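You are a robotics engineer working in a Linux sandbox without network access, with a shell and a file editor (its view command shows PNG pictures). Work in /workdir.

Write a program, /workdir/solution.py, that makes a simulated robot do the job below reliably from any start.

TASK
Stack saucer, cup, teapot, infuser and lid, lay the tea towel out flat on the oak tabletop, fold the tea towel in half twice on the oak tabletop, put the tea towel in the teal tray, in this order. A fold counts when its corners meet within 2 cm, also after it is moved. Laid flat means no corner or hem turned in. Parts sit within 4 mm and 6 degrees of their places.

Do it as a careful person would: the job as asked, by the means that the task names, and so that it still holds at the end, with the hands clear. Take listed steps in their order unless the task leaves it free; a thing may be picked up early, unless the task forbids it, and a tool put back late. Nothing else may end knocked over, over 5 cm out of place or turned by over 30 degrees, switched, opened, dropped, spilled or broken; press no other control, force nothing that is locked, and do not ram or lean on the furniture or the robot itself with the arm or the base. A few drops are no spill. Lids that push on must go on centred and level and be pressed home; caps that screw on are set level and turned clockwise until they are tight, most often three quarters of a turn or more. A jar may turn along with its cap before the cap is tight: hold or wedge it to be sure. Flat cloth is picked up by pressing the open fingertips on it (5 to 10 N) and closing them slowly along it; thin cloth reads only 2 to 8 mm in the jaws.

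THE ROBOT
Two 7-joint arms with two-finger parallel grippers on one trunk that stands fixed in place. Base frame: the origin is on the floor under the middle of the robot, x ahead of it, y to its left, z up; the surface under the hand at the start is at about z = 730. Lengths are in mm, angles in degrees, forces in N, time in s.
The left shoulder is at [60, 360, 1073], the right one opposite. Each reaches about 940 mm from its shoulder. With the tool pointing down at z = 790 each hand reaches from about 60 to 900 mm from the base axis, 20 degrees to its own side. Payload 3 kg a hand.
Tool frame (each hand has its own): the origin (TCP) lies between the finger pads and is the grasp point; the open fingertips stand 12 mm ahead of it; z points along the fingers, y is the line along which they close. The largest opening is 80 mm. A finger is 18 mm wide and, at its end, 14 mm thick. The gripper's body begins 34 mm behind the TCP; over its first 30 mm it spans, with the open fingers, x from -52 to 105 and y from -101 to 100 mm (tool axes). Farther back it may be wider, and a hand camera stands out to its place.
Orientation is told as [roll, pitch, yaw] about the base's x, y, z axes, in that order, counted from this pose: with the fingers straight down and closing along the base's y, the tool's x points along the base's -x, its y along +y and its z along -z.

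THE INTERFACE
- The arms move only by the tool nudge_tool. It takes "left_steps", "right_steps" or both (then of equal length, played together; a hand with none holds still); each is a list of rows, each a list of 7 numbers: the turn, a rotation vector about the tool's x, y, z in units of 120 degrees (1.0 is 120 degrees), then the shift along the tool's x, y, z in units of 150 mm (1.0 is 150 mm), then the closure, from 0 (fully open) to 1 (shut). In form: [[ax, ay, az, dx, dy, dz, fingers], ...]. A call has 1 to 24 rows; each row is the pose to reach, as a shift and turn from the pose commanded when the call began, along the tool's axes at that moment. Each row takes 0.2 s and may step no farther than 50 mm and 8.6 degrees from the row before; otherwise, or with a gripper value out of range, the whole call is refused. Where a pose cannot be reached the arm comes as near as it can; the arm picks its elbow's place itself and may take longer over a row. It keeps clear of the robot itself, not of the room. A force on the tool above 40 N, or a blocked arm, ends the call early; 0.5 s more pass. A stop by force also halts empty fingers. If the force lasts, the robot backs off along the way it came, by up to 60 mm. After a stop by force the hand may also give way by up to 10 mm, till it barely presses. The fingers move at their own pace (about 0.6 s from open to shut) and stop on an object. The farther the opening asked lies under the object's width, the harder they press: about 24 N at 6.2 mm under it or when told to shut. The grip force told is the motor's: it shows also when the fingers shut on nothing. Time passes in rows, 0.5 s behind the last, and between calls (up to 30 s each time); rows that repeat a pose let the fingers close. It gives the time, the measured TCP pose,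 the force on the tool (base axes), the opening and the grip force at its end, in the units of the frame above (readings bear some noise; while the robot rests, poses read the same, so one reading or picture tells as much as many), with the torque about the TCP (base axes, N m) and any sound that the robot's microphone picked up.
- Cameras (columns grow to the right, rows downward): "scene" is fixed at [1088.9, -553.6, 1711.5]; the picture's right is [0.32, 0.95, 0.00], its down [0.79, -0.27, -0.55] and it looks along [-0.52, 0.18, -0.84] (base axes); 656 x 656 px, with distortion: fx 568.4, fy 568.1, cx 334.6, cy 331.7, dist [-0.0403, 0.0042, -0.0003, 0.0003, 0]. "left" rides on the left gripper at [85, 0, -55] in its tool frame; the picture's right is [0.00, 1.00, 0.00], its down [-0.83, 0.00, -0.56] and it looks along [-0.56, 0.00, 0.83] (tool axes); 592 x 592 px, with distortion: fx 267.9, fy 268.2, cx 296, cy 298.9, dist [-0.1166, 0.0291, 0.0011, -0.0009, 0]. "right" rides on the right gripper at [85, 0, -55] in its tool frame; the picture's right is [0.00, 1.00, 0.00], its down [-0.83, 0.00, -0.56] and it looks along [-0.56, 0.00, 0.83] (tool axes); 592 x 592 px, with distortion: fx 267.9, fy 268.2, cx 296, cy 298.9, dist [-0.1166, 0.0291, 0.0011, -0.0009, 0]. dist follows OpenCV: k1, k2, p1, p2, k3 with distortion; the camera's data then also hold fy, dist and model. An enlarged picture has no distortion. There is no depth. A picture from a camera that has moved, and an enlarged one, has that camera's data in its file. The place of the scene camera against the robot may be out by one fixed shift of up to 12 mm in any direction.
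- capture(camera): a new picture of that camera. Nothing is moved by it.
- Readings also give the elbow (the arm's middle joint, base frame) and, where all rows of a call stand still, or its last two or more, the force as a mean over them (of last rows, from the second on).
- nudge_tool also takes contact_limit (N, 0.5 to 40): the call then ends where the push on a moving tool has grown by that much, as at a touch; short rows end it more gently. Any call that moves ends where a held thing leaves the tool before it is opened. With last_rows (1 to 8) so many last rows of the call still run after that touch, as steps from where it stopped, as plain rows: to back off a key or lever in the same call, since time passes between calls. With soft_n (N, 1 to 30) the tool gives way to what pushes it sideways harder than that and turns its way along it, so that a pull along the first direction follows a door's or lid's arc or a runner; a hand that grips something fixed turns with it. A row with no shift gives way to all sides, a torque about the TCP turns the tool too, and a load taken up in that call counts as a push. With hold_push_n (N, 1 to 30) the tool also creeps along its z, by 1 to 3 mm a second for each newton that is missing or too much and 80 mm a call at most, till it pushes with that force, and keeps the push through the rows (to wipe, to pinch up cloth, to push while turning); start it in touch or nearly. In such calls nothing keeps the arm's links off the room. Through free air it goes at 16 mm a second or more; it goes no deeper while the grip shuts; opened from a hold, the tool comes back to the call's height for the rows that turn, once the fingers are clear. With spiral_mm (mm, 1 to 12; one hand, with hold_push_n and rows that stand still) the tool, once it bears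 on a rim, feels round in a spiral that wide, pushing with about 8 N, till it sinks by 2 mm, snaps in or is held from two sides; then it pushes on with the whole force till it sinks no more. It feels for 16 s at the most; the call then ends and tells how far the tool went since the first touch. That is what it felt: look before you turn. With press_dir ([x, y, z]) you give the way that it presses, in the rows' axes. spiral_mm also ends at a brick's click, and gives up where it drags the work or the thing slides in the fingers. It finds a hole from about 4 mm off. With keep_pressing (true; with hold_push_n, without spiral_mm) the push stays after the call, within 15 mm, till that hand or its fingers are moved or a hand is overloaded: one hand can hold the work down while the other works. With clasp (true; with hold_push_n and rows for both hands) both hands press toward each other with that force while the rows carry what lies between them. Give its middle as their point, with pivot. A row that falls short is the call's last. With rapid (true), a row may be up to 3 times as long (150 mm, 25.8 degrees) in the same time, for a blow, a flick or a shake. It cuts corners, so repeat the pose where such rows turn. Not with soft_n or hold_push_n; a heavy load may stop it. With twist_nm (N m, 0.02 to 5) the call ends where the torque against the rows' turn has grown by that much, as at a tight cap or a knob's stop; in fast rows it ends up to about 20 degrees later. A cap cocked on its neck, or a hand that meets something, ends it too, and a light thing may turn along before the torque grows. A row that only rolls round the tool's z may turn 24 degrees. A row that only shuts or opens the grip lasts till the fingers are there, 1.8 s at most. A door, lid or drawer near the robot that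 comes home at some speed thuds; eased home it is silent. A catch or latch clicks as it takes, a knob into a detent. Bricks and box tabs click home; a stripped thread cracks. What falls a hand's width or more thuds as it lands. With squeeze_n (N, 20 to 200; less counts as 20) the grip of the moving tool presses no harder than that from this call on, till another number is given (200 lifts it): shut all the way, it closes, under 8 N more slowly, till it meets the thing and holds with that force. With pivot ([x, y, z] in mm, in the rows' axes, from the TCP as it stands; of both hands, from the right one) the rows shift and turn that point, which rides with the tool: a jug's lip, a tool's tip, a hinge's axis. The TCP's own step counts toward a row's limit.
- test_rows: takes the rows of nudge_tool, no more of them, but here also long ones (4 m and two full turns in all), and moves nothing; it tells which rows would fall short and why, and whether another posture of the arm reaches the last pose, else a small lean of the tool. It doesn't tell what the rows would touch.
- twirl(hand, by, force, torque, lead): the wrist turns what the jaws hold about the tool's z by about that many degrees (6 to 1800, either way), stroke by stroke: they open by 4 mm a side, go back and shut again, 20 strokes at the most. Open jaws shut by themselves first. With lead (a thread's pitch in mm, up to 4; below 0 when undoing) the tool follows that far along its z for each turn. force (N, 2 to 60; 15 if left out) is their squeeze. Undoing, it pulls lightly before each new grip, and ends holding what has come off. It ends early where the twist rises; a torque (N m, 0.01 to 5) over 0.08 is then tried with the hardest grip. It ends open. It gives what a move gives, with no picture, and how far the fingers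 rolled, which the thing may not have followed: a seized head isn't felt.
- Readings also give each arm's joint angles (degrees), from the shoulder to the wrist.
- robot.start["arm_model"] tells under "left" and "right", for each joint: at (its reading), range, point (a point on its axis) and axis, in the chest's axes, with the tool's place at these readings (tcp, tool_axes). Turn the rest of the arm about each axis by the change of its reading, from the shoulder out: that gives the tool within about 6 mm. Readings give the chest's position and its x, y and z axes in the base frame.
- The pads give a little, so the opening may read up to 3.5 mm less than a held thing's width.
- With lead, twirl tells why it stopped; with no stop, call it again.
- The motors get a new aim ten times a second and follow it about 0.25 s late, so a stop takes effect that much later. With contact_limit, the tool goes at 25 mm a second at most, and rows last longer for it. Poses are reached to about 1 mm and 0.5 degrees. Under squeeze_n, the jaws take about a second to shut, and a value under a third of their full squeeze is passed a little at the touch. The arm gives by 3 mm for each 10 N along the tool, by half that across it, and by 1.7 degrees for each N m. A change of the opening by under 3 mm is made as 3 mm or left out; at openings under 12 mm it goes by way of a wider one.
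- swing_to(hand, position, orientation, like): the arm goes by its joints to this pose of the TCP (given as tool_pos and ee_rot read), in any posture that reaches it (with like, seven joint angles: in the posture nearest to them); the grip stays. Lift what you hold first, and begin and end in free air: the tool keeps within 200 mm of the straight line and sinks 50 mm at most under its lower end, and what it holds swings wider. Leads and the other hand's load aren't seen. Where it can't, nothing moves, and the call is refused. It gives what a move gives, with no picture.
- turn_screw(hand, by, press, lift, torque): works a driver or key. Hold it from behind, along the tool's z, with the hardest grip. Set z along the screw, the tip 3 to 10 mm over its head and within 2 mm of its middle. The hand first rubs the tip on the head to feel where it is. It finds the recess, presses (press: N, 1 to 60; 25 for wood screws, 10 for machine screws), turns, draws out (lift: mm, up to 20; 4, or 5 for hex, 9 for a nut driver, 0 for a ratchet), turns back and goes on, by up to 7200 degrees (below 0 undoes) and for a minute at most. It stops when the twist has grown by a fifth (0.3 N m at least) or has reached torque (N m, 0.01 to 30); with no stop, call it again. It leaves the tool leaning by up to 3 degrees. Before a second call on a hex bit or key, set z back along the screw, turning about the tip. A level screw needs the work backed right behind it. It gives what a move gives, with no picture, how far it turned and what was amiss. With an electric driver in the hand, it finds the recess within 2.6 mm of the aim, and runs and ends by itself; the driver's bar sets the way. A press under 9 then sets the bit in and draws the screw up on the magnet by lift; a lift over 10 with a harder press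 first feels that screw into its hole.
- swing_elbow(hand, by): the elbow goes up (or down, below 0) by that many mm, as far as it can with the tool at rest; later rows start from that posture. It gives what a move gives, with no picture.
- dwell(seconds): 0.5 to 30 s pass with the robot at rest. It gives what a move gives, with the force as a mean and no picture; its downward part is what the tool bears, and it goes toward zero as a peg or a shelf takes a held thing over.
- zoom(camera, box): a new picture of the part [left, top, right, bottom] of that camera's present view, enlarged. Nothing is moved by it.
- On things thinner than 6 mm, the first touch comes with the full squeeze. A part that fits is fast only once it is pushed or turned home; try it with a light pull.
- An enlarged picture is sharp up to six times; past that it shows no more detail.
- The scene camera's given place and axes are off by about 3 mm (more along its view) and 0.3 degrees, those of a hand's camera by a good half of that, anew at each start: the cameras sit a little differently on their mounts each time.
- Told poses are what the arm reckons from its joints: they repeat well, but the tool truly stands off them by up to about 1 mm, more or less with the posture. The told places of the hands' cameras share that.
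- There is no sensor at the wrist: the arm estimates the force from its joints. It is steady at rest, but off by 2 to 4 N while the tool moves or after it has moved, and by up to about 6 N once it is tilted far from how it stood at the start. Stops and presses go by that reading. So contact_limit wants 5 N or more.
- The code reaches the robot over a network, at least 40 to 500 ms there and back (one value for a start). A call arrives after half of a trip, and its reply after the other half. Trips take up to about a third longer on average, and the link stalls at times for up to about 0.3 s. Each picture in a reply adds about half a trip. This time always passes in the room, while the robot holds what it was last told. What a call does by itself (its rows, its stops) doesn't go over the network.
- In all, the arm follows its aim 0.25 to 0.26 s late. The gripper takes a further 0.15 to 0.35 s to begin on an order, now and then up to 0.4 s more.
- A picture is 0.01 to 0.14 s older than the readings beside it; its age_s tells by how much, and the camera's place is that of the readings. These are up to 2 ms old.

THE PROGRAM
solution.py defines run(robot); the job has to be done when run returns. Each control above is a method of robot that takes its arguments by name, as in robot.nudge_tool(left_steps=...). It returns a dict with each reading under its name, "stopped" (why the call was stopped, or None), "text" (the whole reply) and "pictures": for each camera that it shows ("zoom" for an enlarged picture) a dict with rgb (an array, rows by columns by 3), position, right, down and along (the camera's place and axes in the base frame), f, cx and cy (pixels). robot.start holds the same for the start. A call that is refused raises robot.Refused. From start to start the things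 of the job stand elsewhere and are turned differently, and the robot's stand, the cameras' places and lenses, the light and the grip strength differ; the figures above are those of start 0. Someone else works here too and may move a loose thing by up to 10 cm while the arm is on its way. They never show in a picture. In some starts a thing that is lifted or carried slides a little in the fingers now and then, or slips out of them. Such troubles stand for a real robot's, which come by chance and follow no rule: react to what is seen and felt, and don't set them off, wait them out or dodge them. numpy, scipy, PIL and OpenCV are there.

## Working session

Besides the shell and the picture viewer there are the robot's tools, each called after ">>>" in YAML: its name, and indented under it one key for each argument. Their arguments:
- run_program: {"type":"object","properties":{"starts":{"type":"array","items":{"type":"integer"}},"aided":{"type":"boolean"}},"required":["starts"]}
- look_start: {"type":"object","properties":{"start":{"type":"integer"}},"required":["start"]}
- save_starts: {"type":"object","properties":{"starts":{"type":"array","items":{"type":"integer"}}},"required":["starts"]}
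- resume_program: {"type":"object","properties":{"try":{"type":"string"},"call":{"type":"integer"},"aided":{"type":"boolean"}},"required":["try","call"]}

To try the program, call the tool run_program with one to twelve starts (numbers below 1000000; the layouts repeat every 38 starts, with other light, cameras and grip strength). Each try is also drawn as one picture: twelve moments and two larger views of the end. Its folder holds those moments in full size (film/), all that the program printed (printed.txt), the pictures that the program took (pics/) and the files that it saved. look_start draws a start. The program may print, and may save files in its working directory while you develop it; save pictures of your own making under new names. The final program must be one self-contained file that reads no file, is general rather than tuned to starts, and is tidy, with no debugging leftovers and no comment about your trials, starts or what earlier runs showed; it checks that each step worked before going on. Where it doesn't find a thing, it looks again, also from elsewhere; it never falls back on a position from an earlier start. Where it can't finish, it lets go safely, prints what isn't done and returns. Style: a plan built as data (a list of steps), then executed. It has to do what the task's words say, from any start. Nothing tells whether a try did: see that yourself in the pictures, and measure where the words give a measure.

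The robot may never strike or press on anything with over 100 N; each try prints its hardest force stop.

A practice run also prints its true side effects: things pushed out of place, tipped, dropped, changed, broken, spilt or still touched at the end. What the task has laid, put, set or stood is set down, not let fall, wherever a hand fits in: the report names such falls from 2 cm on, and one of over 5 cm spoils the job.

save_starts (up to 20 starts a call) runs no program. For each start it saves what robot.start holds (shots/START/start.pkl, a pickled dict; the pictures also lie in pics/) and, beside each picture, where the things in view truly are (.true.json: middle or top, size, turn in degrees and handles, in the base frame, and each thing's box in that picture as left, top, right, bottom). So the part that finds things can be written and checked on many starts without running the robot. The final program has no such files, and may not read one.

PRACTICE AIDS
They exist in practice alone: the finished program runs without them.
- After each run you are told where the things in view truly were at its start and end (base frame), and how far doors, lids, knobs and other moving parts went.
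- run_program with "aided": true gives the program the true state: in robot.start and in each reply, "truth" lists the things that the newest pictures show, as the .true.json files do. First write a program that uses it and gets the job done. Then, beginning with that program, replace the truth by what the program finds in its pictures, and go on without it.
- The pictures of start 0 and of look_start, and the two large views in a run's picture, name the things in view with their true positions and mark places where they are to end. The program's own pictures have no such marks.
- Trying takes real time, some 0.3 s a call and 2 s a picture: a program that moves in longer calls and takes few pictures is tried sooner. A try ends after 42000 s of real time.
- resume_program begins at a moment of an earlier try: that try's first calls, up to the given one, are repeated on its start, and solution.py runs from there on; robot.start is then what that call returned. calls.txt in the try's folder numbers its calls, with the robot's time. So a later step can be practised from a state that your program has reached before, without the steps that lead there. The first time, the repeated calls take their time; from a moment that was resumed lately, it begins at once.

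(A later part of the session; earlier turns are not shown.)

```bash
cd /workdir && cat dev/sight.py dev/tea.py
```

```text
# ---------------------------------------------------------------- table and tray

TABLE_HALF = (286.0, 420.0)
TRAY_HALF = (125.0, 91.0)
TRAY_RIM = 35.0
TRAY_FLOOR = 4.0
TEA_TRAY_HALF = (175.0, 120.0)
TEA_TRAY_RIM = 14.0


class Frame:
    """A level frame on the tabletop: u along its heading, v to the left of that, h up."""

    def __init__(self, centre, angle):
        self.centre, self.angle = at_height(centre, TABLE_Z), float(angle)
        self.u, self.v = bearing(angle), bearing(angle + 90)

    def at(self, u, v, h=0.0):
        u, v, h = (np.asarray(x, float)[..., None] for x in (u, v, h))
        return self.centre + u * self.u + v * self.v + h * UP

    def local(self, points):
        return (np.asarray(points, float) - self.centre) @ np.array([self.u, self.v, UP]).T

    def grid(self, half_u, half_v, step, h=0.0):
        u, v = (np.arange(-round(half / step), round(half / step) + 1) * step for half in (half_u, half_v))
        return self.at(*np.meshgrid(u, v, indexing="ij"), h)


def tealness(view):
    return ramp(-view.tones[..., 0], 0.2, 0.4) * ramp(view.tones[..., 1], -0.3, -0.15)


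def woodness(view):
    return ramp(view.tones[..., 0] + view.tones[..., 1], 0.3, 0.52) * ramp(view.tones[..., 2], 3.6, 4.0)


def brownness(view):
    red, yellow, _ = np.moveaxis(view.tones, -1, 0)
    return ramp(red - 0.6 * yellow, 0.02, 0.1)


def pooled(views, images, points):
    """The mean of the images at these points over the views that show them, and how many do."""
    samples = [view.sample(image, points) for view, image in zip(views, images)]
    count = sum(seen.astype(float) for _, seen in samples)
    return sum(values * seen for values, seen in samples) / np.maximum(count, 1), count


def outline_contrast(views, images, frame, half, band, sides, h=0.0):
    """How much more the images hold just inside these sides of a rectangle than just outside."""
    along, depth = np.linspace(-0.85, 0.85, 40)[:, None], np.linspace(0.1, 1.0, 4)[None] * band
    contrasts = []
    for axis, sign in sides:
        offsets = np.array([half[axis] - depth, half[axis] + depth]) * sign
        places = (offsets, along * half[1]) if axis == 0 else (along * half[0], offsets)
        values, count = pooled(views, images, frame.at(*np.broadcast_arrays(*places), h))
        contrasts.append(np.mean((values[0] - values[1]) * (count.min(0) > 0)))
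    return np.array(contrasts)


def fit_rectangle(score, frame, reach):
    """Climbs from a frame to the nearby one with the best score."""
    def moved(x):
        return Frame(frame.at(x[0], x[1]), frame.angle + x[2] / 4)
    simplex = np.vstack([np.zeros(3), np.eye(3) * reach])
    best = optimize.minimize(lambda x: -score(moved(x)), np.zeros(3), method="Nelder-Mead",
                             options=dict(initial_simplex=simplex, xatol=0.2, fatol=1e-3))
    return moved(best.x)


def best_rectangle(views, images, around, angles, half, band, span, h=0.0):
    """Searches near a point for the rectangle that the images fill and that they end at."""
    step = band / 3
    u, v = (np.abs(np.arange(-round((x + band) / step), round((x + band) / step) + 1)) * step - x for x in half)
    outside = np.maximum(u[:, None], v[None])
    kernel = (np.where(outside > 0, -1.0, np.where(outside > -band, 1.0, 0.05))).astype(np.float32)
    found = []
    for angle in angles:
        points = Frame(around, angle).grid(half[0] + span, half[1] + span, step, h)
        values, count = pooled(views, images, points)
        scores = cv2.filter2D(((values - 0.5) * (count > 0)).astype(np.float32), -1, kernel,
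                              borderType=cv2.BORDER_CONSTANT)
        peak = np.unravel_index(np.argmax(scores), scores.shape)
        found.append((scores[peak], Frame(points[peak], angle)))
    return max(found, key=lambda pair: pair[0])[1]


def find_table(views):
    """The tabletop's frame, with u pointing away from the robot; None if its edges don't show."""
    images = [np.maximum(woodness(view), tealness(view)).astype(np.float32) for view in views]
    frame = best_rectangle(views, images, (600.0, 0.0), np.arange(-75.0, 76.0, 3.0), TABLE_HALF, 30.0, 550.0)
    sides = [(0, -1), (1, -1), (1, 1)]
    for band in (25.0, 10.0):
        frame = fit_rectangle(lambda f: outline_contrast(views, images, f, TABLE_HALF, band, sides) @ [2, 1, 1],
                              frame, band / 2)
    near, right, left = outline_contrast(views, images, frame, TABLE_HALF, 25.0, sides)
    return frame if near > 0.3 and max(right, left) > 0.3 else None


def find_tray(views, table, likeness, half, rim):
    """The frame of a tray's rim, with u along its length and away from the robot; None if it doesn't show."""
    images = [likeness(view).astype(np.float32) for view in views]
    points = table.grid(*TABLE_HALF, 8.0, rim / 2)
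    amount = ndimage.uniform_filter(pooled(views, images, points)[0], int(half[1] / 4.5), mode="constant")
    if amount.max() < 0.3:
        return None
    middle = points[np.unravel_index(np.argmax(amount), amount.shape)]
    frame = best_rectangle(views, images, middle, table.angle + np.arange(-90.0, 90.0, 5.0), half, 18.0, 110.0, rim)
    sides = [(0, -1), (0, 1), (1, -1), (1, 1)]
    for band in (12.0, 4.0):
        frame = fit_rectangle(lambda f: outline_contrast(views, images, f, half, band, sides, rim).sum(),
                              frame, band / 2)
    return frame if np.sort(outline_contrast(views, images, frame, half, 12.0, sides, rim))[1] > 0.2 else None


# ---------------------------------------------------------------- finding the tea things

DARKER, BRIGHTER, BLUER, WHITER, EITHER = (0.2, 0.2, -1.0), (0, 0, 1.0), (-0.5, -0.9, -0.3), (0.5, 0.9, 0.3), None


@dataclass(frozen=True)
class Part:
    """A round part, measured from the middle of its foot.

    rims: circles that show as edges: radius, height, the change of tone going outward, weight, and the
        range of elevations, in the plane through the axis, from which they show.
    marks: circles that lie on one kind of surface: radius, height, kind.
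    limbs: points (radius, height) on the handle; a negative radius is on the spout.
    seat: how far above this part's foot the next one stands.
    grip: the grasp point's radius and height, and how far the fingers lean toward the axis there.
    jaws: the opening to come with, and the width that the held part reads.
    """
    name: str
    radius: float
    height: float
    seat: float
    rims: tuple
    marks: tuple
    grip: tuple = ()
    jaws: tuple = ()
    limbs: tuple = ()


SAUCER = Part("saucer", 61.0, 15.0, 5.0,
              rims=((59.3, 15.0, BLUER, 1.0, 0, 180), (61.0, 15.0, WHITER, 0.5, 92, 180)),
              marks=((20, 7, "china"), (42, 11, "china"), (54, 14, "china"), (60, 15, "blue"), (66, 10, "ground")))
CUP = Part("cup", 45.0, 50.0, 42.0,
           rims=((45.1, 50.0, DARKER, 1.0, 0, 180), (41.9, 48.5, EITHER, 0.3, 0, 180),
                 (45.1, 43.0, BLUER, 1.0, 0, 78), (45.1, 38.0, WHITER, 1.0, 0, 78)),
           marks=((10, 50, "china"), (28, 50, "china"), (41, 50, "china"), (51, 45, "ground")),
           grip=(42.8, 42.0, 5.0), jaws=(26.0, 5.0),
           limbs=((52, 42), (58, 43), (64, 40), (68, 30)))
TEAPOT = Part("teapot", 50.0, 72.0, 32.0,
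              rims=((22.5, 70.5, BRIGHTER, 1.0, 100, 180), (22.5, 70.5, BRIGHTER, 1.0, 80, 100),
                    (24.0, 72.0, BRIGHTER, 0.5, 0, 80), (50.0, 36.0, EITHER, 1.0, 90, 116),
                    (50.0, 18.0, EITHER, 1.0, 55, 88), (50.0, 22.0, BLUER, 1.0, 0, 70)),
              marks=((8, 71, "dark"), (18, 71, "dark"), (29, 67, "china"), (43, 48, "china"), (57, 30, "ground")),
              grip=(0.0, 79.5, 0.0), jaws=(62.0, 52.5),
              limbs=((57, 53), (66, 56), (76, 55), (82, 42), (79, 27), (66, 22),
                     (-56, 35), (-63, 42), (-66, 52), (-72, 62)))
INFUSER = Part("infuser", 26.6, 49.0, 42.0,
               rims=((26.6, 49.0, EITHER, 1.0, 0, 180), (19.4, 49.0, EITHER, 0.6, 0, 180),
                     (17.8, 47.5, EITHER, 0.6, 0, 180), (26.6, 39.5, EITHER, 0.7, 0, 70),
                     (21.5, 0.0, EITHER, 0.7, 0, 70)),
               marks=((6, 48, "dark"), (14, 48, "dark"), (23, 49, "steel"), (34, 44, "wood")),
               grip=(0.0, 51.0, 0.0), jaws=(68.0, 52.0))
LID = Part("lid", 27.0, 29.0, 0.0,
           rims=((27.0, 10.0, DARKER, 1.0, 85, 180), (27.0, 7.0, DARKER, 1.0, 0, 85),
                 (7.75, 24.0, WHITER, 0.4, 70, 115)),
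           marks=((3, 27, "blue"), (17, 12, "china"), (24, 10, "china"), (32, 8, "ground")),
           grip=(0.0, 29.0, 0.0), jaws=(36.0, 15.0))
PARTS = (SAUCER, CUP, TEAPOT, INFUSER, LID)


@dataclass
class Placing:
    """Where a part is: the middle of its foot, its axis, and the heading of its handle."""
    foot: np.ndarray
    axis: np.ndarray
    handle: float = 0.0

    def at(self, height):
        return self.foot + self.axis * height

    def tilt(self):
        return float(np.degrees(np.arccos(np.clip(self.axis[2], -1, 1))))


def spokes(axis, count):
    first = unit(np.cross(axis, np.eye(3)[np.argmin(np.abs(axis))]))
    angles = np.arange(count)[:, None] * 2 * np.pi / count
    return np.cos(angles) * first + np.sin(angles) * np.cross(axis, first)


def surfaces(view):
    """For each kind of surface, how much each pixel looks like it."""
    red, yellow, light = np.moveaxis(view.tones, -1, 0)
    warmth = 1.5 * red + yellow
    blue = ramp(-yellow, 0.2, 0.45)
    grey = ramp(-np.abs(warmth), -0.42, -0.22) * (1 - blue)
    shade = np.median(light[warmth > 0.45]) if np.any(warmth > 0.45) else np.median(light)
    bright = ramp(light, shade - 0.1, shade + 0.3)
    return dict(china=grey * bright, steel=grey, dark=grey * (1 - ramp(light, shade + 0.1, shade + 0.55)),
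                blue=blue, wood=ramp(warmth, 0.25, 0.45), ground=np.maximum(1 - grey - blue, 1 - bright))


def mark_match(views, kinds, part, feet, axis=UP, on_ground=True):
    """From 0 to 1, how well the pictures show the part standing at each of these places."""
    matches = []
    for radius, height, kind in part.marks if on_ground else part.marks[:-1]:
        points = feet[..., None, :] + axis * height + spokes(axis, 16) * radius
        values, count = pooled(views, [images[kind] for images in kinds], points)
        matches.append(np.where(count > 0, values, 0.3).mean(-1))
    return np.exp(np.log(np.array(matches) * 0.9 + 0.1).mean(0))


def rim_match(view, gradient, part, foot, axis, gain):
    """From 0 to 1, how well the picture's edges follow the rims of the part at this place."""
    outward = spokes(axis, 72)
    table = np.array([(r, h, weight, low, high) for r, h, _, weight, low, high in part.rims])[:, None]
    points = foot + axis * table[..., 1:2] + outward * table[..., :1]
    sight = view.origin - points
    elevation = np.degrees(np.arctan2(sight @ axis, np.sum(sight * outward, -1)))
    pixels = view.project(points)
    along = np.roll(pixels, 1, 1) - np.roll(pixels, -1, 1)
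    normal = along[..., ::-1] * [1, -1] / np.maximum(np.linalg.norm(along, axis=-1, keepdims=True), 1e-6)
    (across, seen), (down, _) = view.sample(gradient[0], points), view.sample(gradient[1], points)
    change = across * normal[..., :1] + down * normal[..., 1:]
    strength = np.array([np.linalg.norm(row, axis=-1) if rim[2] is None else row @ rim[2]
                         for rim, row in zip(part.rims, change)])
    strength = np.maximum(strength, 0) * gain
    weight = table[..., 2] * seen * ramp(elevation - table[..., 3], -2, 2) * ramp(table[..., 4] - elevation, -2, 2)
    return float(np.sum(weight * strength / (strength + 1)) / max(weight.sum(), 30.0))


def fit_part(view, part, guess, search=6.0):
    """Refines a placing until the part's rims lie on the picture's edges. Gives it with the match."""
    middle, axis = guess.at(part.height * 0.8), guess.axis
    scale = view.focal[0] / norm(middle - view.origin)
    first, second = spokes(axis, 4)[:2]

    def placing(x):
        tilted = unit(axis + (first * x[3] + second * x[4]) / 40.0)
        return Placing(middle + x[:3] - tilted * part.height * 0.8, tilted, guess.handle)

    x, match = np.zeros(5), 0.0
    for blur in (1.6, 0.7, 0.3):
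        sigma = max(blur * scale, 0.5)
        smooth = cv2.GaussianBlur(view.tones, (0, 0), sigma)
        gradient = [cv2.Sobel(smooth, cv2.CV_32F, *order) / 8 * np.hypot(sigma, 1.2) for order in ((1, 0), (0, 1))]

        def cost(y):
            trial = placing(y)
            return 2e-4 * (y[2:] @ y[2:]) - rim_match(view, gradient, part, trial.foot, trial.axis, 12.0)

        if blur > 1.0:
            shifts = np.arange(-search, search + 0.1, 2.0)
            x = min((np.array([*(first * a + second * b), 0.0, 0.0]) for a in shifts for b in shifts), key=cost)
        for _ in range(2):
            simplex = x + np.vstack([np.zeros(5), np.eye(5) * blur * 1.5])
            best = optimize.minimize(cost, x, method="Nelder-Mead",
                                     options=dict(initial_simplex=simplex, xatol=0.03, fatol=1e-4, maxfev=350))
            x, match = best.x, -best.fun
    return placing(x), match


def search_parts(views, parts, points, taken=()):
    """For each part, the one of these points that it most likely stands on; parts that don't show are left out."""
    kinds = [surfaces(view) for view in views]
    scores = {part: mark_match(views, kinds, part, points) for part in parts}
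    taken, found = list(taken), {}
    while scores:
        for part, score in scores.items():
            for neighbour, foot in taken:
                score[np.linalg.norm((points - foot)[..., :2], axis=-1) < 0.75 * (part.radius + neighbour.radius)] = 0.0
        part = max(scores, key=lambda p: scores[p].max() + p.radius / 300.0)
        score = scores.pop(part)
        if score.max() > 0.5:
            found[part] = Placing(points[score > 0.97 * score.max()].mean(0), UP)
            taken.append((part, found[part].foot))
    return found


def handle_heading(views, part, placing):
    """The heading along which the pictures show the part's handle."""
    headings = np.arange(0.0, 360.0, 2.0)
    outward = np.array([bearing(angle) for angle in headings])[:, None]
    sideways, limbs = np.cross(UP, outward), np.array(part.limbs, float)
    points = placing.foot + outward * limbs[:, :1] + placing.axis * limbs[:, 1:]
    images = [surfaces(view)["china"] for view in views]
    on, left, right = (pooled(views, images, points + sideways * offset)[0] for offset in (0.0, 10.0, -10.0))
    return float(headings[np.argmax(ndimage.gaussian_filter1d((on - 0.4 * (left + right)).mean(1), 1.5, mode="wrap"))])
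```

```bash
cd /workdir && cat dev/job.py dev/stack.py dev/dbg.py dev/m1.py dev/ld.py
```

```text
# ---------------------------------------------------------------- the workplace

class Failed(Exception):
    """A step did not come out as it should."""


class Job:
    """The robot together with what it has found out about the table."""

    def __init__(self, robot):
        self.rig = Rig(robot)
        self.table = self.tray = self.tea_tray = None
        self.placings = {}

    def posts(self, skip=()):
        """What stands on the table, as upright cylinders: x, y, radius, top."""
        posts = [(0.0, 0.0, 0.0, 0.0)]
        for part, placing in self.placings.items():
            if part not in skip:
                posts.append((*placing.foot[:2], part.radius, placing.foot[2] + part.height))
                posts += [(*(placing.foot + bearing(placing.handle) * r)[:2], 8.0, placing.foot[2] + h + 6.0)
                          for r, h in part.limbs]
        if self.tray:
            rim = self.tray.grid(*TRAY_HALF, TRAY_HALF[1] / 4)
            posts += [(*p[:2], 8.0, TABLE_Z + TRAY_RIM) for p in (*rim[0], *rim[-1], *rim[:, 0], *rim[:, -1])]
        return np.array(posts)

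    def clearance(self, points, posts):
        """How far these points stay from the posts and from whatever lies beyond the table's far edge."""
        beside = np.linalg.norm(points[:, None, :2] - posts[:, :2], axis=-1) - posts[:, 2]
        above = points[:, None, 2] - posts[:, 3]
        room = np.maximum(beside, above).min()
        return min(room, TABLE_HALF[0] + 20.0 - self.table.local(points)[:, 0].max()) if self.table else room

    def pose_cost(self, hand, p, axes, gap, posts):
        """The arm's strain in a pose plus a cost for coming near anything."""
        cost = strain(hand, p, axes)
        if cost < IMPOSSIBLE:
            room = self.clearance(hand_points(p, axes, gap), posts)
            cost += max(0.0, 25.0 - room) ** 2 / 10.0 + (room < 4.0) * IMPOSSIBLE
        return cost

    def turn_cost(self, hand, p, axes):
        """A small cost for the turn of the wrist that the way to a pose takes."""
        here, now = self.rig.aim[hand]
        return abs(wrist_roll(hand, p, yaw_of(axes)) - wrist_roll(hand, here, yaw_of(now))) / 30.0

    def way(self, hand, p, axes, gap):
        """The poses of the lowest way to a pose that passes over everything."""
        here, now = self.rig.aim[hand]
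        posts = self.posts()
        for floor in np.arange(TABLE_Z + 60.0, TABLE_Z + 330.0, 40.0):
            start, goal = ((at_height(q, max(q[2], floor)), r) for q, r in ((here, now), (p, axes)))
            poses = self.rig.route(hand, start, goal, gap, 8)
            if all(self.clearance(hand_points(q, r, OPEN), posts) > 25.0 for q, r, _ in poses):
                break
        return [start, *self.rig.route(hand, start, goal, gap), (p, axes)]

    def go(self, goals):
        """Takes empty hands to poses, given as {hand: (position, axes, gap)}."""
        ways = {hand: self.way(hand, *goal) for hand, goal in goals.items()}
        legs = [dict(zip(ways, poses), rows=0) for poses in zip(*ways.values())]
        if not self.rig.play(legs + [{hand: () for hand in goals}]):
            raise Failed("the way of the " + " and the ".join(goals) + " hand was barred")

    def park(self, *hands):
        """Takes hands out of the way."""
        goals = {}
        for hand in hands:
            angle = 50.0 if hand == "left" else -50.0
            p = at_height(SHOULDER[hand] + bearing(angle) * 350.0, 1090.0)
            if norm(self.rig.aim[hand][0] - p) > 20.0:
                goals[hand] = (p, tool_axes(angle), OPEN)
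        if goals:
            self.go(goals)

    def viewpoint(self, hand, target, distance):
        """The cost and the pose of the best place for the hand's camera to look down on a point from."""
        posts, options = self.posts(), []
        for yaw in np.arange(0.0, 360.0, 20.0):
            for lean in (-17.0, -8.0, 0.0, 10.0, 20.0, 30.0):
                axes = tool_axes(yaw, lean)
                p = target - axes @ (unit((-0.3, 0.0, 1.0)) * distance + CAMERA_AT)
                cost = self.pose_cost(hand, p, axes, OPEN, posts) + self.turn_cost(hand, p, axes) + (lean + 17.0) / 2
                options.append((cost, p, axes))
        return min(options, key=lambda option: option[0])

    def look(self, target, distance, hands=HANDS):
        """A picture of a point from above, by the hand that gets there best."""
        options = {hand: self.viewpoint(hand, target, distance) for hand in hands}
        hand = min(options, key=lambda h: options[h][0] + norm(options[h][1] - self.rig.aim[h][0]) / 60.0)
        if len(hands) > 1:
            self.park(other(hand))
        self.go({hand: (*options[hand][1:], OPEN)})
        return self.rig.capture(hand)


def survey(job):
    """Finds the table, the trays and the tea things."""
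    rig = job.rig
    views = [rig.view(camera, picture) for camera, picture in rig.robot.start["pictures"].items()]
    job.table = job.table or find_table(views)
    if job.table is None:
        job.park(*HANDS)
        views += [rig.capture("scene")] + [job.look(np.array([520.0, y, TABLE_Z]), 420.0) for y in (-250.0, 250.0)]
        job.table = find_table(views)
    if job.table is None:
        raise Failed("the table was not found")
    views = [job.look(job.table.at(-60.0, v), 400.0) for v in (-220.0, 240.0)]
    job.table = find_table(views + [rig.view("scene", rig.robot.start["pictures"]["scene"])]) or job.table
    for u, v in ((-60.0, 0.0), (60.0, 240.0), (60.0, -240.0), (None, None)):
        job.tray = find_tray(views, job.table, tealness, TRAY_HALF, TRAY_RIM)
        job.tea_tray = find_tray(views, job.table, brownness, TEA_TRAY_HALF, TEA_TRAY_RIM)
        job.placings = search_parts(views, PARTS, job.table.grid(*TABLE_HALF, 4.0, 3.0))
        if job.tray and job.tea_tray and len(job.placings) == len(PARTS):
            break
        if u is None:
            raise Failed("a tray or one of the tea things was not found")
        views.append(job.look(job.table.at(u, v), 350.0))
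    for part in (CUP, TEAPOT):
        job.placings[part].handle = handle_heading(views, part, job.placings[part])


# ---------------------------------------------------------------- stacking

HOVER = 95.0


def hover_pose(job, hand, part, axes=None):
    """The cost and the pose of the best place from which the hand's camera sees a part closely."""
    top, posts = job.placings[part].at(part.height), job.posts()
    options = []
    for turned in [tool_axes(yaw, lean) for yaw in np.arange(0.0, 360.0, 15.0) for lean in (0.0, -12.0, 12.0, -24.0)]:
        p = top - turned[:, 2] * HOVER
        wish = job.turn_cost(hand, p, turned) if axes is None else angle_between(axes, turned) / 10.0
        options.append((job.pose_cost(hand, p, turned, OPEN, posts) + wish + 60 * norm(turned[:2, 2]), p, turned))
    return min(options, key=lambda option: option[0])


def measure(job, hand, part):
    """The part's placing from where the hand is, or None if it isn't near where it was."""
    guess = job.placings[part]
    view = job.rig.zoom(hand, guess.at(part.height * 0.7), part.radius + 28.0)
    placing, match = fit_part(view, part, guess, 10.0)
    marks = mark_match([view], [surfaces(view)], part, placing.foot, placing.axis, on_ground=False)
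    note('measure', part, placing, match, marks)
    if match < 0.42 or marks < 0.55 or placing.tilt() > 25.0:
        return None
    if part.limbs:
        around = handle_heading([view], part, placing)
        placing.handle += wrap(around - placing.handle, 180.0 if part is TEAPOT else 360.0)
    return placing


def find_again(job, part):
    """Searches round a part's last place, then over the whole table."""
    places = [job.placings[part].foot] + [job.table.at(u, v) for u, v in ((-60, 260), (-60, 0), (100, 200), (-60, -260))]
    taken = [(neighbour, placing.foot) for neighbour, placing in job.placings.items() if neighbour is not part]
    views = []
    for place in places:
        views.append(job.look(at_height(place, TABLE_Z), 330.0))
        found = search_parts(views, [part], job.table.grid(*TABLE_HALF, 4.0, 3.0), taken)
        if found:
            job.placings[part] = found[part]
            if part.limbs:
                found[part].handle = handle_heading(views, part, found[part])
            return
    raise Failed("the %s was not found" % part.name)


def inspect(job, hand, part, axes=None):
    """Measures a part from close by, following it if it has been moved."""
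    for _ in range(3):
        job.park(other(hand))
        job.go({hand: (*hover_pose(job, hand, part, axes)[1:], OPEN)})
        placing = measure(job, hand, part)
        if placing:
            job.placings[part] = placing
            return placing
        find_again(job, part)
    raise Failed("the %s could not be measured" % part.name)


def calibrate(job, hand, part):
    """Finds how the hand's camera sits on its mount from two looks at a part with the wrist turned half round."""
    rig = job.rig
    first = inspect(job, hand, part)
    p, axes = rig.aim[hand]
    roll = wrist_roll(hand, p, yaw_of(axes))
    if abs(roll) < 35.0:
        spin = np.copysign(35.0, roll) - roll
        rig.move(hand, (p, axes @ turn(UP, -spin)), ())
        first, axes = measure(job, hand, part), rig.aim[hand][1]
    rig.move(hand, *[(p, axes @ turn(UP, np.copysign(spin, roll))) for spin in (90.0, 180.0)], (), swing=20.0)
    second = measure(job, hand, part)
    if first and second:
        shift = axes.T @ (second.at(part.height) - first.at(part.height)) / 2 * [1.0, 1.0, 0.0]
        note('shift', hand, shift)
        if norm(shift) < 7.0:
            rig.camera_shift[hand] = shift


def grasp_pose(part, placing, yaw, side, lean):
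    """The tool's pose on a part; side tells on which side of the tool the part's axis lies."""
    radius, height, inward = part.grip
    across = bearing(yaw + 90.0) * side
    upright = tipped(placing.axis if placing.tilt() > 2.0 else UP)
    axes = turn(np.cross(across, UP), inward) @ tool_axes(yaw, lean)
    return placing.at(part.height * 0.8) + upright @ (UP * (height - part.height * 0.8) - across * radius), upright @ axes


def seat_of(job, base):
    """The placing that the next part has when it sits on the base."""
    placing = job.placings[base]
    return Placing(placing.at(base.height * 0.8) + UP * (base.seat - base.height * 0.8), UP, placing.handle)


def plan_transfer(job, part, base, hands=HANDS):
    """Chooses hand, grasp and turn for putting a part on its base. Handles end up along the table's depth."""
    source, seat = job.placings[part], seat_of(job, base)
    posts = job.posts(skip=[part])
    end_posts = job.posts(skip=PARTS[:PARTS.index(part) + 1])
    grasps = [(yaw, 1.0) for yaw in np.arange(0.0, 360.0, 15.0)]
    spins = np.arange(-90.0, 91.0, 45.0)
    if part is CUP:
        grasps = [(source.handle + way - 90.0 * side, side) for way in (0.0, 90.0, -90.0) for side in (1.0, -1.0)]
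        spins = [wrap(job.table.angle + way - source.handle) for way in (0.0, 180.0)]
    if part is TEAPOT:
        spins = [wrap(seat.handle - source.handle)]
    options = []
    for hand, (yaw, side), lean in product(hands, grasps, (0.0, 10.0, -10.0, 20.0, -20.0, -30.0)):
        p, axes = grasp_pose(part, source, yaw, side, lean)
        cost = job.pose_cost(hand, p, axes, part.jaws[0], posts) + strain(hand, at_height(p, seat.foot[2] + 90.0), axes)
        cost += abs(lean) * (3.0 if part is TEAPOT else 1.0) + job.turn_cost(hand, p, axes)
        cost += 10.0 * (hand not in job.rig.camera_shift)
        for spin in spins if cost < IMPOSSIBLE else ():
            q, final = grasp_pose(part, seat, yaw + spin, side, lean)
            roll = abs(wrist_roll(hand, q, yaw + spin) - wrist_roll(hand, p, yaw))
            total = cost + job.pose_cost(hand, q, final, part.jaws[0], end_posts) + roll / 20.0
            options.append((total + strain(hand, q + UP * 70.0, final), hand, yaw, side, lean, spin))
    if not options or min(options)[0] >= IMPOSSIBLE:
        raise Failed("no hand can take the %s to the %s" % (part.name, base.name))
    note('plan', part, min(options))
    return min(options)[1:]


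def pick(job, hand, part, p, axes):
    """Closes the hand on a part. Tells whether it holds it."""
    rig, (gap, width) = job.rig, part.jaws
    above = p - job.placings[part].axis * 14.0 * -1.0
    rig.move(hand, (above + UP * 25.0, axes, gap), (above,), step=35.0)
    rig.settle(hand)
    if part is TEAPOT:
        rig.move(hand, (p - UP * 7.0,), step=8.0, contact_limit=5.0)
        p = at_height(p, rig.pose(hand)[0][2] + 2.0)
        rig.move(hand, (p,))
    elif not rig.move(hand, (p,), step=8.0, contact_limit=8.0):
        return False
    rig.move(hand, (None, None, 0.0))
    return holds(rig, hand, part)


def holds(rig, hand, part):
    return abs(rig.width(hand) - part.jaws[1]) < 3.5


def let_go(job, hand, gap, rise):
    rig = job.rig
    p, axes = rig.aim[hand]
    rig.move(hand, (None, None, gap))
    rig.move(hand, (p + UP * 30.0,), (p + UP * rise,), step=30.0)


def carry(job, hand, part, p, axes):
    """Takes the held part to a pose of the tool, no higher than needed. Tells whether it is still held."""
    rig = job.rig
    here, now = rig.aim[hand]
    posts = job.posts(skip=[part])
    track = np.linspace(here, p, 12)[:, None, :2]
    near = np.linalg.norm(track - posts[:, :2], axis=-1).min(0) < posts[:, 2] + part.grip[0] + 90.0
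    z = max(p[2], here[2] + 25.0, posts[near, 3].max(initial=0.0) + part.grip[1] + 15.0)
    across = rig.route(hand, (at_height(here, z), now), (at_height(p, z), axes))
    rig.move(hand, (here + UP * 12.0,), (at_height(here, z),), *across, (p,), step=28.0, swing=6.0)
    return holds(rig, hand, part)


def stack(job, part, base):
    """Puts a part on its base."""
    rig = job.rig
    hand = plan_transfer(job, part, base)[0]
    if hand not in rig.camera_shift:
        calibrate(job, hand, base)
    inspect(job, hand, base)
    hand, yaw, side, lean, spin = plan_transfer(job, part, base, [hand])
    source = inspect(job, hand, part, tool_axes(yaw))
    hand, yaw, side, lean, spin = plan_transfer(job, part, base, [hand])
    p, axes = grasp_pose(part, source, yaw, side, lean)
    job.go({hand: (p + UP * 50.0, axes, part.jaws[0])})
    if not pick(job, hand, part, p, axes):
        let_go(job, hand, part.jaws[0], 80.0)
        raise Failed("the %s was not gripped" % part.name)
    slip = axes.T @ (rig.pose(hand)[0] - p) * [1.0, 0.0, 1.0]
    q, final = grasp_pose(part, seat_of(job, base), yaw + spin, side, lean)
    q = q + final @ slip
    over = q + UP * (base.height - base.seat + 10.0)
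    note('pick', part, slip, rig.capture(hand))
    if not carry(job, hand, part, over, final):
        raise Failed("the %s slipped out of the fingers" % part.name)
    rig.settle(hand)
    note('over', part, rig.capture(hand))
    rig.move(hand, (over, final))
    rig.move(hand, (q - UP * 3.0,), step=5.0, contact_limit=6.0)
    note('down', part, rig.pose(hand)[0] - q)
    job.placings[part] = seat_of(job, base)
    job.placings[part].handle = source.handle + spin
    let_go(job, hand, part.jaws[0], 70.0)
    placing = inspect(job, hand, part)
    seat = seat_of(job, base)
    note('seated', part, placing.at(part.height * 0.8) - seat.at(part.height * 0.8), placing.tilt())
    if placing.tilt() > 2.5 or norm((placing.at(part.height * 0.8) - seat.foot)[:2]) > 3.0:
        raise Failed("the %s does not sit on the %s" % (part.name, base.name))


# ---- development only
import os, pickle, re, sys
START = int(re.search(r'start(\d+)', os.getcwd()).group(1)) if re.search(r'start(\d+)', os.getcwd()) else -1
LOG = open('log.txt', 'a', buffering=1) if START >= 0 else sys.stdout
TRUTH = {}
NCALL = [0]
def log(*a): print(*a, file=LOG)
def r1(v): return np.round(np.asarray(v, float), 1).tolist()
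STD = ('time_s', 'left_', 'right_', 'chest', 'left joints', 'right joints')
_call = Rig.call
def _logged(self, control, **kw):
    t = time.time()
    if not TRUTH:
        for th in self.robot.start.get('truth') or []: TRUTH[th['name']] = th
    rep = _call(self, control, **kw); NCALL[0] += 1
    for th in rep.get('truth') or []: TRUTH[th['name']] = th
    s = '#%d %s' % (NCALL[0], control)
    if control in ('nudge_tool', 'swing_to', 'dwell'):
        for h in HANDS:
            if h+'_steps' in kw or kw.get('hand') == h:
                s += ' %s[%d] %s %s F%s w%.1f/%.0f' % (h[0].upper(), len(kw.get(h+'_steps', [])), rep[h+'_tool_pos'], rep[h+'_ee_rot'], rep.get(h+'_mean force', rep[h+'_wrist_force']), rep[h+'_width'], rep[h+'_finger_force'])
        s += ' t=%s' % rep['time_s']
    else: s += ' %s' % kw.get('camera', '')
    if control in ('capture', 'zoom'):
        pic = list(rep['pictures'].values())[0]
        os.makedirs('shots', exist_ok=True)
        cv2.imwrite('shots/%03d.png' % NCALL[0], np.asarray(pic['rgb'])[..., ::-1])
        pickle.dump(dict(pic={k: v for k, v in pic.items() if k != 'rgb'}, truth=dict(TRUTH), camera=kw['camera'], control=control,
                         shift=getattr(self, 'camera_shift', {}).get(kw['camera']), reading={k: v for k, v in self.reading.items() if k not in ('pictures', 'text', 'truth', 'arm_model')}), open('shots/%03d.pkl' % NCALL[0], 'wb'))
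    extra = [l for l in rep.get('text', '').split('\n') if l and not l.startswith(STD)] if control not in ('capture', 'zoom') else []
    log(s, 'real=%.0f' % (time.time()-t), ('STOP ' + str(rep['stopped'])) if rep.get('stopped') else '', *[e for e in extra if e != rep.get('stopped')])
    return rep
Rig.call = _logged
def truth(rig, name):
    if not TRUTH:
        for th in rig.robot.start.get('truth') or []: TRUTH[th['name']] = th
    return TRUTH[name]
def corners(rig, say=True):
    t = truth(rig, 'tea towel'); C = np.array(t['own_corners'])
    if say: log('   towel', C.astype(int).tolist(), t['lies_open'], t['top_z'], 'sides', [int(norm(C[i]-C[(i+1) % 4])) for i in range(4)])
    return C

NAMES = dict(saucer='blue-rimmed saucer', cup='wide teacup', teapot='little teapot', infuser='tea infuser', lid='teapot lid')
def fmt(a):
    if isinstance(a, Part):
        t = TRUTH.get(NAMES[a.name])
        if not t: return a.name
        c = np.array(t['centre'], float)-(14*bearing(t['yaw']) if a is CUP else 0)
        return '%s[true %s y%d t%d]' % (a.name, r1(c), t['yaw'], t['tilt'])
    if isinstance(a, Placing): return 'foot%s tilt%s h%.0f' % (r1(a.foot), r1(np.degrees(a.axis[:2])), a.handle)
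    if isinstance(a, Frame): return 'frame%s %.1f' % (r1(a.centre[:2]), a.angle)
    if isinstance(a, View): return ''
    if isinstance(a, (float, np.floating)): return '%.2f' % a
    if isinstance(a, np.ndarray): return str(r1(a))
    if isinstance(a, (tuple, list)): return '(' + ' '.join(fmt(x) for x in a) + ')'
    return str(a)
def note(*a): log('   >', *[fmt(x) for x in a])
def run(robot):
    job = Job(robot)
    try:
        survey(job); note('survey', job.table, job.tray, job.tea_tray, *[x for kv in job.placings.items() for x in kv])
        for part, base in zip(PARTS[1:], PARTS):
            for attempt in range(3):
                try: stack(job, part, base); break
                except Failed as e: note('FAILED', e)
            else: break
    except Failed as e: note('FAILED', e)
    job.park(*HANDS)
import sys, pickle, glob, json, os
_src=''.join(open('/workdir/dev/%s.py'%m).read() for m in ('core','sight','tea','job','stack','cloth','towel') if os.path.exists('/workdir/dev/%s.py'%m))
def note(*a): pass
exec(compile(_src,'lib','exec'))
def load(f):
    d=pickle.load(open(f,'rb')); pic=dict(d['pic'], rgb=cv2.imread(f[:-3]+'png')[...,::-1].copy())
    return View(pic, d['reading'].get(d['camera']+'_width')), d
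def shot(run, n): return load(glob.glob('/workdir/runs/%s*/shots/%03d.pkl'%(run,n))[0])
def sample(view, P):
    v,seen=view.sample(view.rgb,P); return (v*np.where(seen,1,0.4)[...,None]).astype(np.uint8)
def start(n):
    s=pickle.load(open('/workdir/shots/%d/start.pkl'%n,'rb')); T={}
    for c in ('scene','left','right'):
        d=json.load(open('/workdir/shots/%d/pics/000_%s.true.json'%(n,c)))
        for t in (d if isinstance(d,list) else d['things']): T[t['name']]=t
    return s,T
def save(im,name='a'): cv2.imwrite('/workdir/view/%s.png'%name,np.ascontiguousarray(im)[...,::-1])
def tile(ims,cols):
    ims=list(ims); ims+=[np.zeros_like(ims[0])]*(-len(ims)%cols)
    return np.vstack([np.hstack(ims[i:i+cols]) for i in range(0,len(ims),cols)])
def r1(v): return np.round(np.asarray(v, float), 1).tolist()
def overlay(v,part,pl,size=300):
    c=v.project(pl.at(part.height*0.6)); half=v.focal[0]/norm(pl.at(part.height*0.6)-v.origin)*(part.radius*1.25+12); k=size/2/half
    im=cv2.warpAffine(v.rgb,np.array([[k,0,size/2-k*c[0]],[0,k,size/2-k*c[1]]]),(size,size),flags=cv2.INTER_CUBIC)
    S=spokes(pl.axis,48)
    for r,h,w,wt,lo,hi in part.rims:
        P=pl.at(h)+S*r; s=v.origin-P; e=np.degrees(np.arctan2(s@pl.axis,(s*S).sum(-1)))
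        for p in (v.project(P)[(e>lo)&(e<hi)]-c)*k+size/2: cv2.circle(im,(int(p[0]*8),int(p[1]*8)),6,(255,0,0),-1,cv2.LINE_AA,3)
    return im
NAMES=dict(saucer='blue-rimmed saucer',cup='wide teacup',teapot='little teapot',infuser='tea infuser',lid='teapot lid')
def true_placing(T,part):
    t=T[NAMES[part.name]]; c=np.array(t['centre'],float)
    if part is CUP: c-=14*bearing(t['yaw'])
    return Placing(c-UP*part.height/2,UP,t['yaw'])
```

```bash
cd /workdir && for s in 0 32; do echo == $s; cut -c1-220 runs/034_start$s/log.txt | head -48; done; for s in 2 10 15; do echo == $s; cut -c1-200 runs/034_start$s/log.txt | grep -v nudge; done
```

```text
== 0
#1 nudge_tool L[21] [284.5, 627.6, 1089.9] [0.0, -0.2, 50.1] F[0.4, 0.6, -0.8] w80.0/0 t=6.4 real=12 
#2 nudge_tool R[5] [568.1, -614.5, 1052.5] [-0.1, 17.0, 0.0] F[1.6, -0.1, -0.8] w80.0/0 t=8.3 real=5 
#3 capture right real=2 
#4 nudge_tool R[13] [534.0, -95.1, 1052.7] [-0.1, 17.0, 60.0] F[0.2, -1.0, -1.0] w80.0/0 t=12.1 real=8 
#5 capture right real=3 
#6 nudge_tool R[9] [551.9, -354.6, 1002.2] [0.2, 17.1, 40.0] F[1.9, -0.3, -0.6] w80.0/0 t=24.5 real=22 
#7 capture right real=3 
   > survey frame[560.6, -397.3] 0.1 frame[487.3, -694.5] -2.1 frame[486.9, -108.3] 0.4 teapot[true [608.0, -93.0, 770.0] y-90 t0] foot[602.8, -94.6, 733.0] tilt[0.0, 0.0] h270 cup[true [520.0, -184.0, 759.0] y90 t0] foo
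   > plan cup[true [520.0, -184.0, 759.0] y90 t0] (30.26 right 2.00 1.00 10.00 88.09)
#8 nudge_tool R[9] [381.2, -172.1, 843.4] [0.1, -0.1, 75.2] F[-0.7, -0.3, 0.0] w80.0/0 t=38.1 real=25 
#9 zoom right real=3 
   > measure saucer[true [385.0, -170.0, 741.0] y-90 t0] foot[381.8, -167.5, 730.0] tilt[0.1, 0.4] h0 0.77 0.96
#10 nudge_tool R[6] [382.1, -171.8, 843.0] [0.0, -0.2, 40.1] F[-0.3, -0.7, -1.1] w80.0/0 t=41.1 real=6 
#11 zoom right real=2 
   > measure saucer[true [385.0, -170.0, 741.0] y-90 t0] foot[382.9, -166.3, 729.7] tilt[0.2, 0.3] h0 0.79 0.99
#12 nudge_tool R[11] [382.2, -171.9, 843.0] [-0.3, 0.0, -139.6] F[0.4, -2.1, -0.2] w80.0/0 t=45.0 real=9 
#13 zoom right real=3 
   > measure saucer[true [385.0, -170.0, 741.0] y-90 t0] foot[384.9, -170.6, 729.8] tilt[0.3, -0.0] h0 0.75 0.97
   > shift right [0.6, -2.3, -0.0]
#14 nudge_tool R[5] [381.5, -167.5, 839.6] [-0.2, 0.0, -165.1] F[-0.4, 0.1, -2.0] w80.0/0 t=48.0 real=5 
#15 zoom right real=2 
   > measure saucer[true [385.0, -170.0, 741.0] y-90 t0] foot[384.0, -168.4, 729.8] tilt[0.5, -0.2] h0 0.71 0.92
   > plan cup[true [520.0, -184.0, 759.0] y90 t0] (20.88 right 182.00 -1.00 -10.00 -91.91)
#16 nudge_tool R[5] [517.1, -183.5, 877.5] [0.2, 0.0, 179.9] F[-0.7, 0.8, -0.3] w80.0/0 t=51.0 real=5 
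#17 zoom right real=3 
   > measure cup[true [520.0, -184.0, 759.0] y90 t0] foot[517.8, -182.4, 729.8] tilt[2.6, 0.2] h92 0.66 0.99
   > plan cup[true [520.0, -184.0, 759.0] y90 t0] (28.75 right 90.00 -1.00 10.00 90.09)
#18 nudge_tool R[13] [476.6, -182.5, 823.6] [-2.4, -9.7, 90.3] F[-0.4, 1.5, 0.0] w26.2/0 t=55.6 real=9 
#19 nudge_tool R[2] [476.9, -182.4, 787.9] [-2.5, -9.7, 90.4] F[-1.0, 0.9, 0.4] w26.2/0 t=56.8 real=3 
#20 nudge_tool R[1] [476.8, -182.8, 787.8] [-2.4, -9.7, 90.4] F[-0.99, 0.73, -0.12] w26.2/0 t=57.8 real=3 
#21 nudge_tool R[2] [476.9, -181.3, 773.1] [-2.4, -9.7, 90.4] F[-0.9, 1.2, -0.7] w26.2/0 t=59.1 real=3 
#22 nudge_tool R[1] [477.5, -182.1, 774.4] [-2.9, -9.7, 90.3] F[-0.48, 0.6, 0.77] w5.9/24 t=60.4 real=3 
#23 capture right real=2 
   > pick cup[true [519.7, -182.0, 759.0] y93 t1] [-0.2, -0.0, -0.7] 
#24 nudge_tool R[21] [384.4, -211.3, 840.4] [-5.2, -9.8, -179.2] F[1.2, -0.4, -1.5] w5.2/24 t=65.8 real=15 
#25 nudge_tool R[2] [384.0, -211.3, 796.9] [-5.2, -9.9, -179.2] F[-1.0, -0.2, -2.1] w5.2/24 t=67.1 real=5 
#26 nudge_tool R[1] [384.1, -211.3, 797.1] [-5.2, -9.9, -179.2] F[-1.0, 0.03, -2.17] w5.2/24 t=68.0 real=3 
#27 capture right real=2 
   > over cup[true [384.0, -169.3, 781.0] y-177 t3] 
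#28 nudge_tool R[1] [383.9, -211.5, 797.7] [-5.1, -9.9, -178.7] F[-0.9, 0.1, -2.3] w5.2/24 t=69.4 real=4 
#29 nudge_tool R[5] [384.8, -210.8, 780.5] [-5.3, -9.9, -178.7] F[-0.2, -0.5, -1.6] w5.5/24 t=71.3 real=7 STOP stopped in row 5 (right hand): the force on the tool changed by as much as was asked; the commanded pose now 
   > down cup[true [384.0, -169.0, 765.0] y-176 t2] [0.7, 0.5, 3.0]
#30 nudge_tool R[1] [384.0, -210.4, 780.3] [-5.0, -10.0, -178.8] F[-0.13, -1.13, -0.9] w26.5/0 t=72.7 real=5 
#31 nudge_tool R[3] [384.0, -210.5, 849.5] [-5.0, -9.9, -178.8] F[0.6, -1.1, -0.9] w26.5/0 t=74.1 real=4 
#32 nudge_tool R[5] [383.7, -167.6, 878.6] [0.3, 0.0, 179.8] F[-0.2, -1.7, 0.5] w79.8/0 t=75.9 real=4 
#33 zoom right real=2 
   > measure cup[true [384.0, -169.0, 764.0] y-176 t0] foot[380.8, -167.9, 734.3] tilt[5.3, 0.4] h180 0.49 1.00
   > seated cup[true [384.0, -169.0, 764.0] y-176 t0] [0.4, 0.8, -0.6] 5.34
== 32
#1 nudge_tool L[19] [284.6, 628.4, 1089.9] [-0.2, 0.0, 50.0] F[-1.5, 1.7, -0.1] w80.0/0 t=6.0 real=12 
#2 nudge_tool R[5] [517.3, -571.0, 1052.9] [0.0, 17.2, -0.1] F[-0.1, -0.9, 1.2] w80.0/0 t=7.9 real=5 
#3 capture right real=2 
#4 nudge_tool R[13] [486.9, -51.3, 1052.1] [0.0, 17.2, 59.8] F[0.7, -0.9, 0.8] w80.0/0 t=11.9 real=9 
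#5 capture right real=3 
   > survey frame[510.6, -353.1] -0.3 frame[413.6, -656.0] 3.7 frame[425.6, -82.6] 3.4 cup[true [460.0, -138.0, 759.0] y94 t0] foot[461.7, -142.8, 733.0] tilt[0.0, 0.0] h94 teapot[true [544.0, 5.0, 771.0] y4 t1] foot[546
   > plan cup[true [460.0, -138.0, 759.0] y94 t0] (15.09 right 4.00 1.00 0.00 85.71)
#6 nudge_tool R[9] [321.8, -136.2, 843.0] [0.1, -0.1, 60.0] F[1.0, -1.4, 1.1] w80.0/0 t=22.4 real=23 
#7 zoom right real=3 
   > measure saucer[true [324.0, -133.0, 741.0] y-86 t0] foot[324.9, -137.1, 734.4] tilt[-0.1, 0.2] h0 0.78 0.98
#8 nudge_tool R[3] [321.9, -136.2, 843.2] [0.1, 0.0, 50.6] F[0.6, -0.8, 1.0] w80.0/0 t=25.1 real=5 
#9 zoom right real=2 
   > measure saucer[true [324.0, -133.0, 741.0] y-86 t0] foot[324.1, -137.1, 734.6] tilt[-0.0, 0.2] h0 0.79 0.99
#10 nudge_tool R[11] [321.9, -136.2, 842.6] [-0.1, -0.1, -129.5] F[0.0, -0.6, 1.2] w80.0/0 t=29.2 real=8 
#11 zoom right real=3 
   > measure saucer[true [324.0, -133.0, 741.0] y-86 t0] foot[323.8, -131.1, 734.9] tilt[0.3, 0.0] h0 0.77 0.97
   > shift right [-2.2, 2.0, -0.0]
#12 nudge_tool R[5] [324.9, -137.0, 844.7] [0.0, -0.1, -150.1] F[0.4, -0.7, 0.3] w80.0/0 t=32.0 real=5 
#13 zoom right real=2 
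   > measure saucer[true [324.0, -133.0, 741.0] y-86 t0] foot[323.8, -134.0, 734.4] tilt[0.3, -0.0] h0 0.75 0.95
   > plan cup[true [460.0, -138.0, 759.0] y94 t0] (6.77 right 94.00 1.00 0.00 85.71)
#14 nudge_tool R[17] [461.9, -142.8, 877.7] [0.0, 0.1, 89.9] F[0.3, -0.8, 0.7] w80.0/0 t=37.4 real=12 
#15 zoom right real=3 
   > measure cup[true [460.0, -138.0, 759.0] y94 t0] foot[459.8, -135.5, 733.9] tilt[0.0, -6.1] h94 0.58 1.00
   > plan cup[true [460.0, -138.0, 759.0] y94 t0] (3.58 right 94.00 1.00 0.00 85.71)
#16 nudge_tool R[5] [503.0, -136.8, 825.8] [4.5, -6.0, 94.1] F[-0.7, -0.8, 0.4] w26.0/0 t=40.8 real=6 
#17 nudge_tool R[2] [502.9, -137.8, 790.5] [4.4, -6.0, 94.2] F[-0.9, -1.3, 1.2] w26.0/0 t=41.9 real=3 
#18 nudge_tool R[1] [502.7, -138.3, 789.3] [4.4, -6.0, 94.1] F[-0.25, -2.17, 1.81] w26.0/0 t=42.9 real=2 
#19 nudge_tool R[2] [502.4, -137.0, 776.3] [4.4, -6.0, 94.1] F[-0.1, -1.4, 2.3] w26.0/0 t=44.2 real=4 
#20 nudge_tool R[1] [502.4, -136.8, 776.8] [4.5, -6.0, 94.1] F[0.08, -1.0, 3.01] w5.0/38 t=45.5 real=4 
#21 capture right real=3 
   > pick cup[true [459.7, -139.9, 759.0] y97 t0] [-0.3, 0.0, -0.8] 
#22 nudge_tool R[21] [323.6, -90.8, 843.0] [4.8, -0.3, 179.5] F[0.5, -0.9, 0.2] w5.0/38 t=51.0 real=20 
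#23 nudge_tool R[2] [323.4, -91.5, 803.5] [4.8, -0.3, 179.4] F[1.3, -0.9, 0.1] w5.0/38 t=52.1 real=5 
#24 nudge_tool R[1] [323.4, -91.5, 803.1] [4.8, -0.3, 179.4] F[1.14, -0.73, -0.27] w5.0/38 t=53.0 real=3 
#25 capture right real=2 
   > over cup[true [325.0, -134.3, 784.0] y-177 t5] 
#26 nudge_tool R[1] [323.8, -90.5, 802.4] [4.9, 0.1, 179.9] F[0.5, -1.3, -0.7] w5.0/38 t=54.4 real=3 
#27 nudge_tool R[5] [325.0, -90.4, 784.1] [4.9, 0.1, 179.9] F[0.9, -2.0, -0.2] w5.0/38 t=56.3 real=6 STOP stopped in row 5 (right hand): the force on the tool changed by as much as was asked; the commanded pose now lies 
   > down cup[true [327.0, -133.3, 765.0] y-177 t5] [1.3, 0.7, 1.9]
#28 nudge_tool R[1] [324.7, -90.9, 784.2] [4.9, 0.1, 179.9] F[0.46, -0.63, 1.02] w26.0/0 t=57.7 real=6 
#29 nudge_tool R[3] [323.6, -90.2, 854.0] [4.9, 0.1, 179.9] F[0.5, -1.0, 0.8] w26.0/0 t=59.0 real=3 
#30 nudge_tool R[5] [322.9, -134.1, 884.6] [0.3, 0.0, -179.9] F[0.6, -0.5, 1.9] w80.0/0 t=60.8 real=3 
#31 zoom right real=2 
   > measure cup[true [326.0, -125.5, 765.0] y-178 t4] foot[325.9, -125.1, 741.0] tilt[2.2, -2.1] h180 0.49 1.00
   > seated cup[true [326.0, -125.5, 765.0] y-178 t4] [3.6, 7.4, 1.5] 3.02
   > FAILED the cup does not sit on the saucer
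   > plan cup[true [326.0, -125.5, 765.0] y-178 t4] (4.94 right 180.00 1.00 0.00 -0.29)
== 2
#3 capture right real=3 
#6 capture left real=3 
#8 capture left real=3 
#10 capture left real=3 
#14 capture right real=3 
   > FAILED a tray or one of the tea things was not found
== 10
#3 capture right real=3 
#7 capture left real=2 
#9 capture left real=3 
#11 capture left real=2 
#13 capture left real=2 
   > FAILED a tray or one of the tea things was not found
== 15
#3 capture right real=3 
#6 capture left real=3 
#8 capture left real=3 
#10 capture left real=2 
#13 capture right real=1 
   > FAILED a tray or one of the tea things was not found
```

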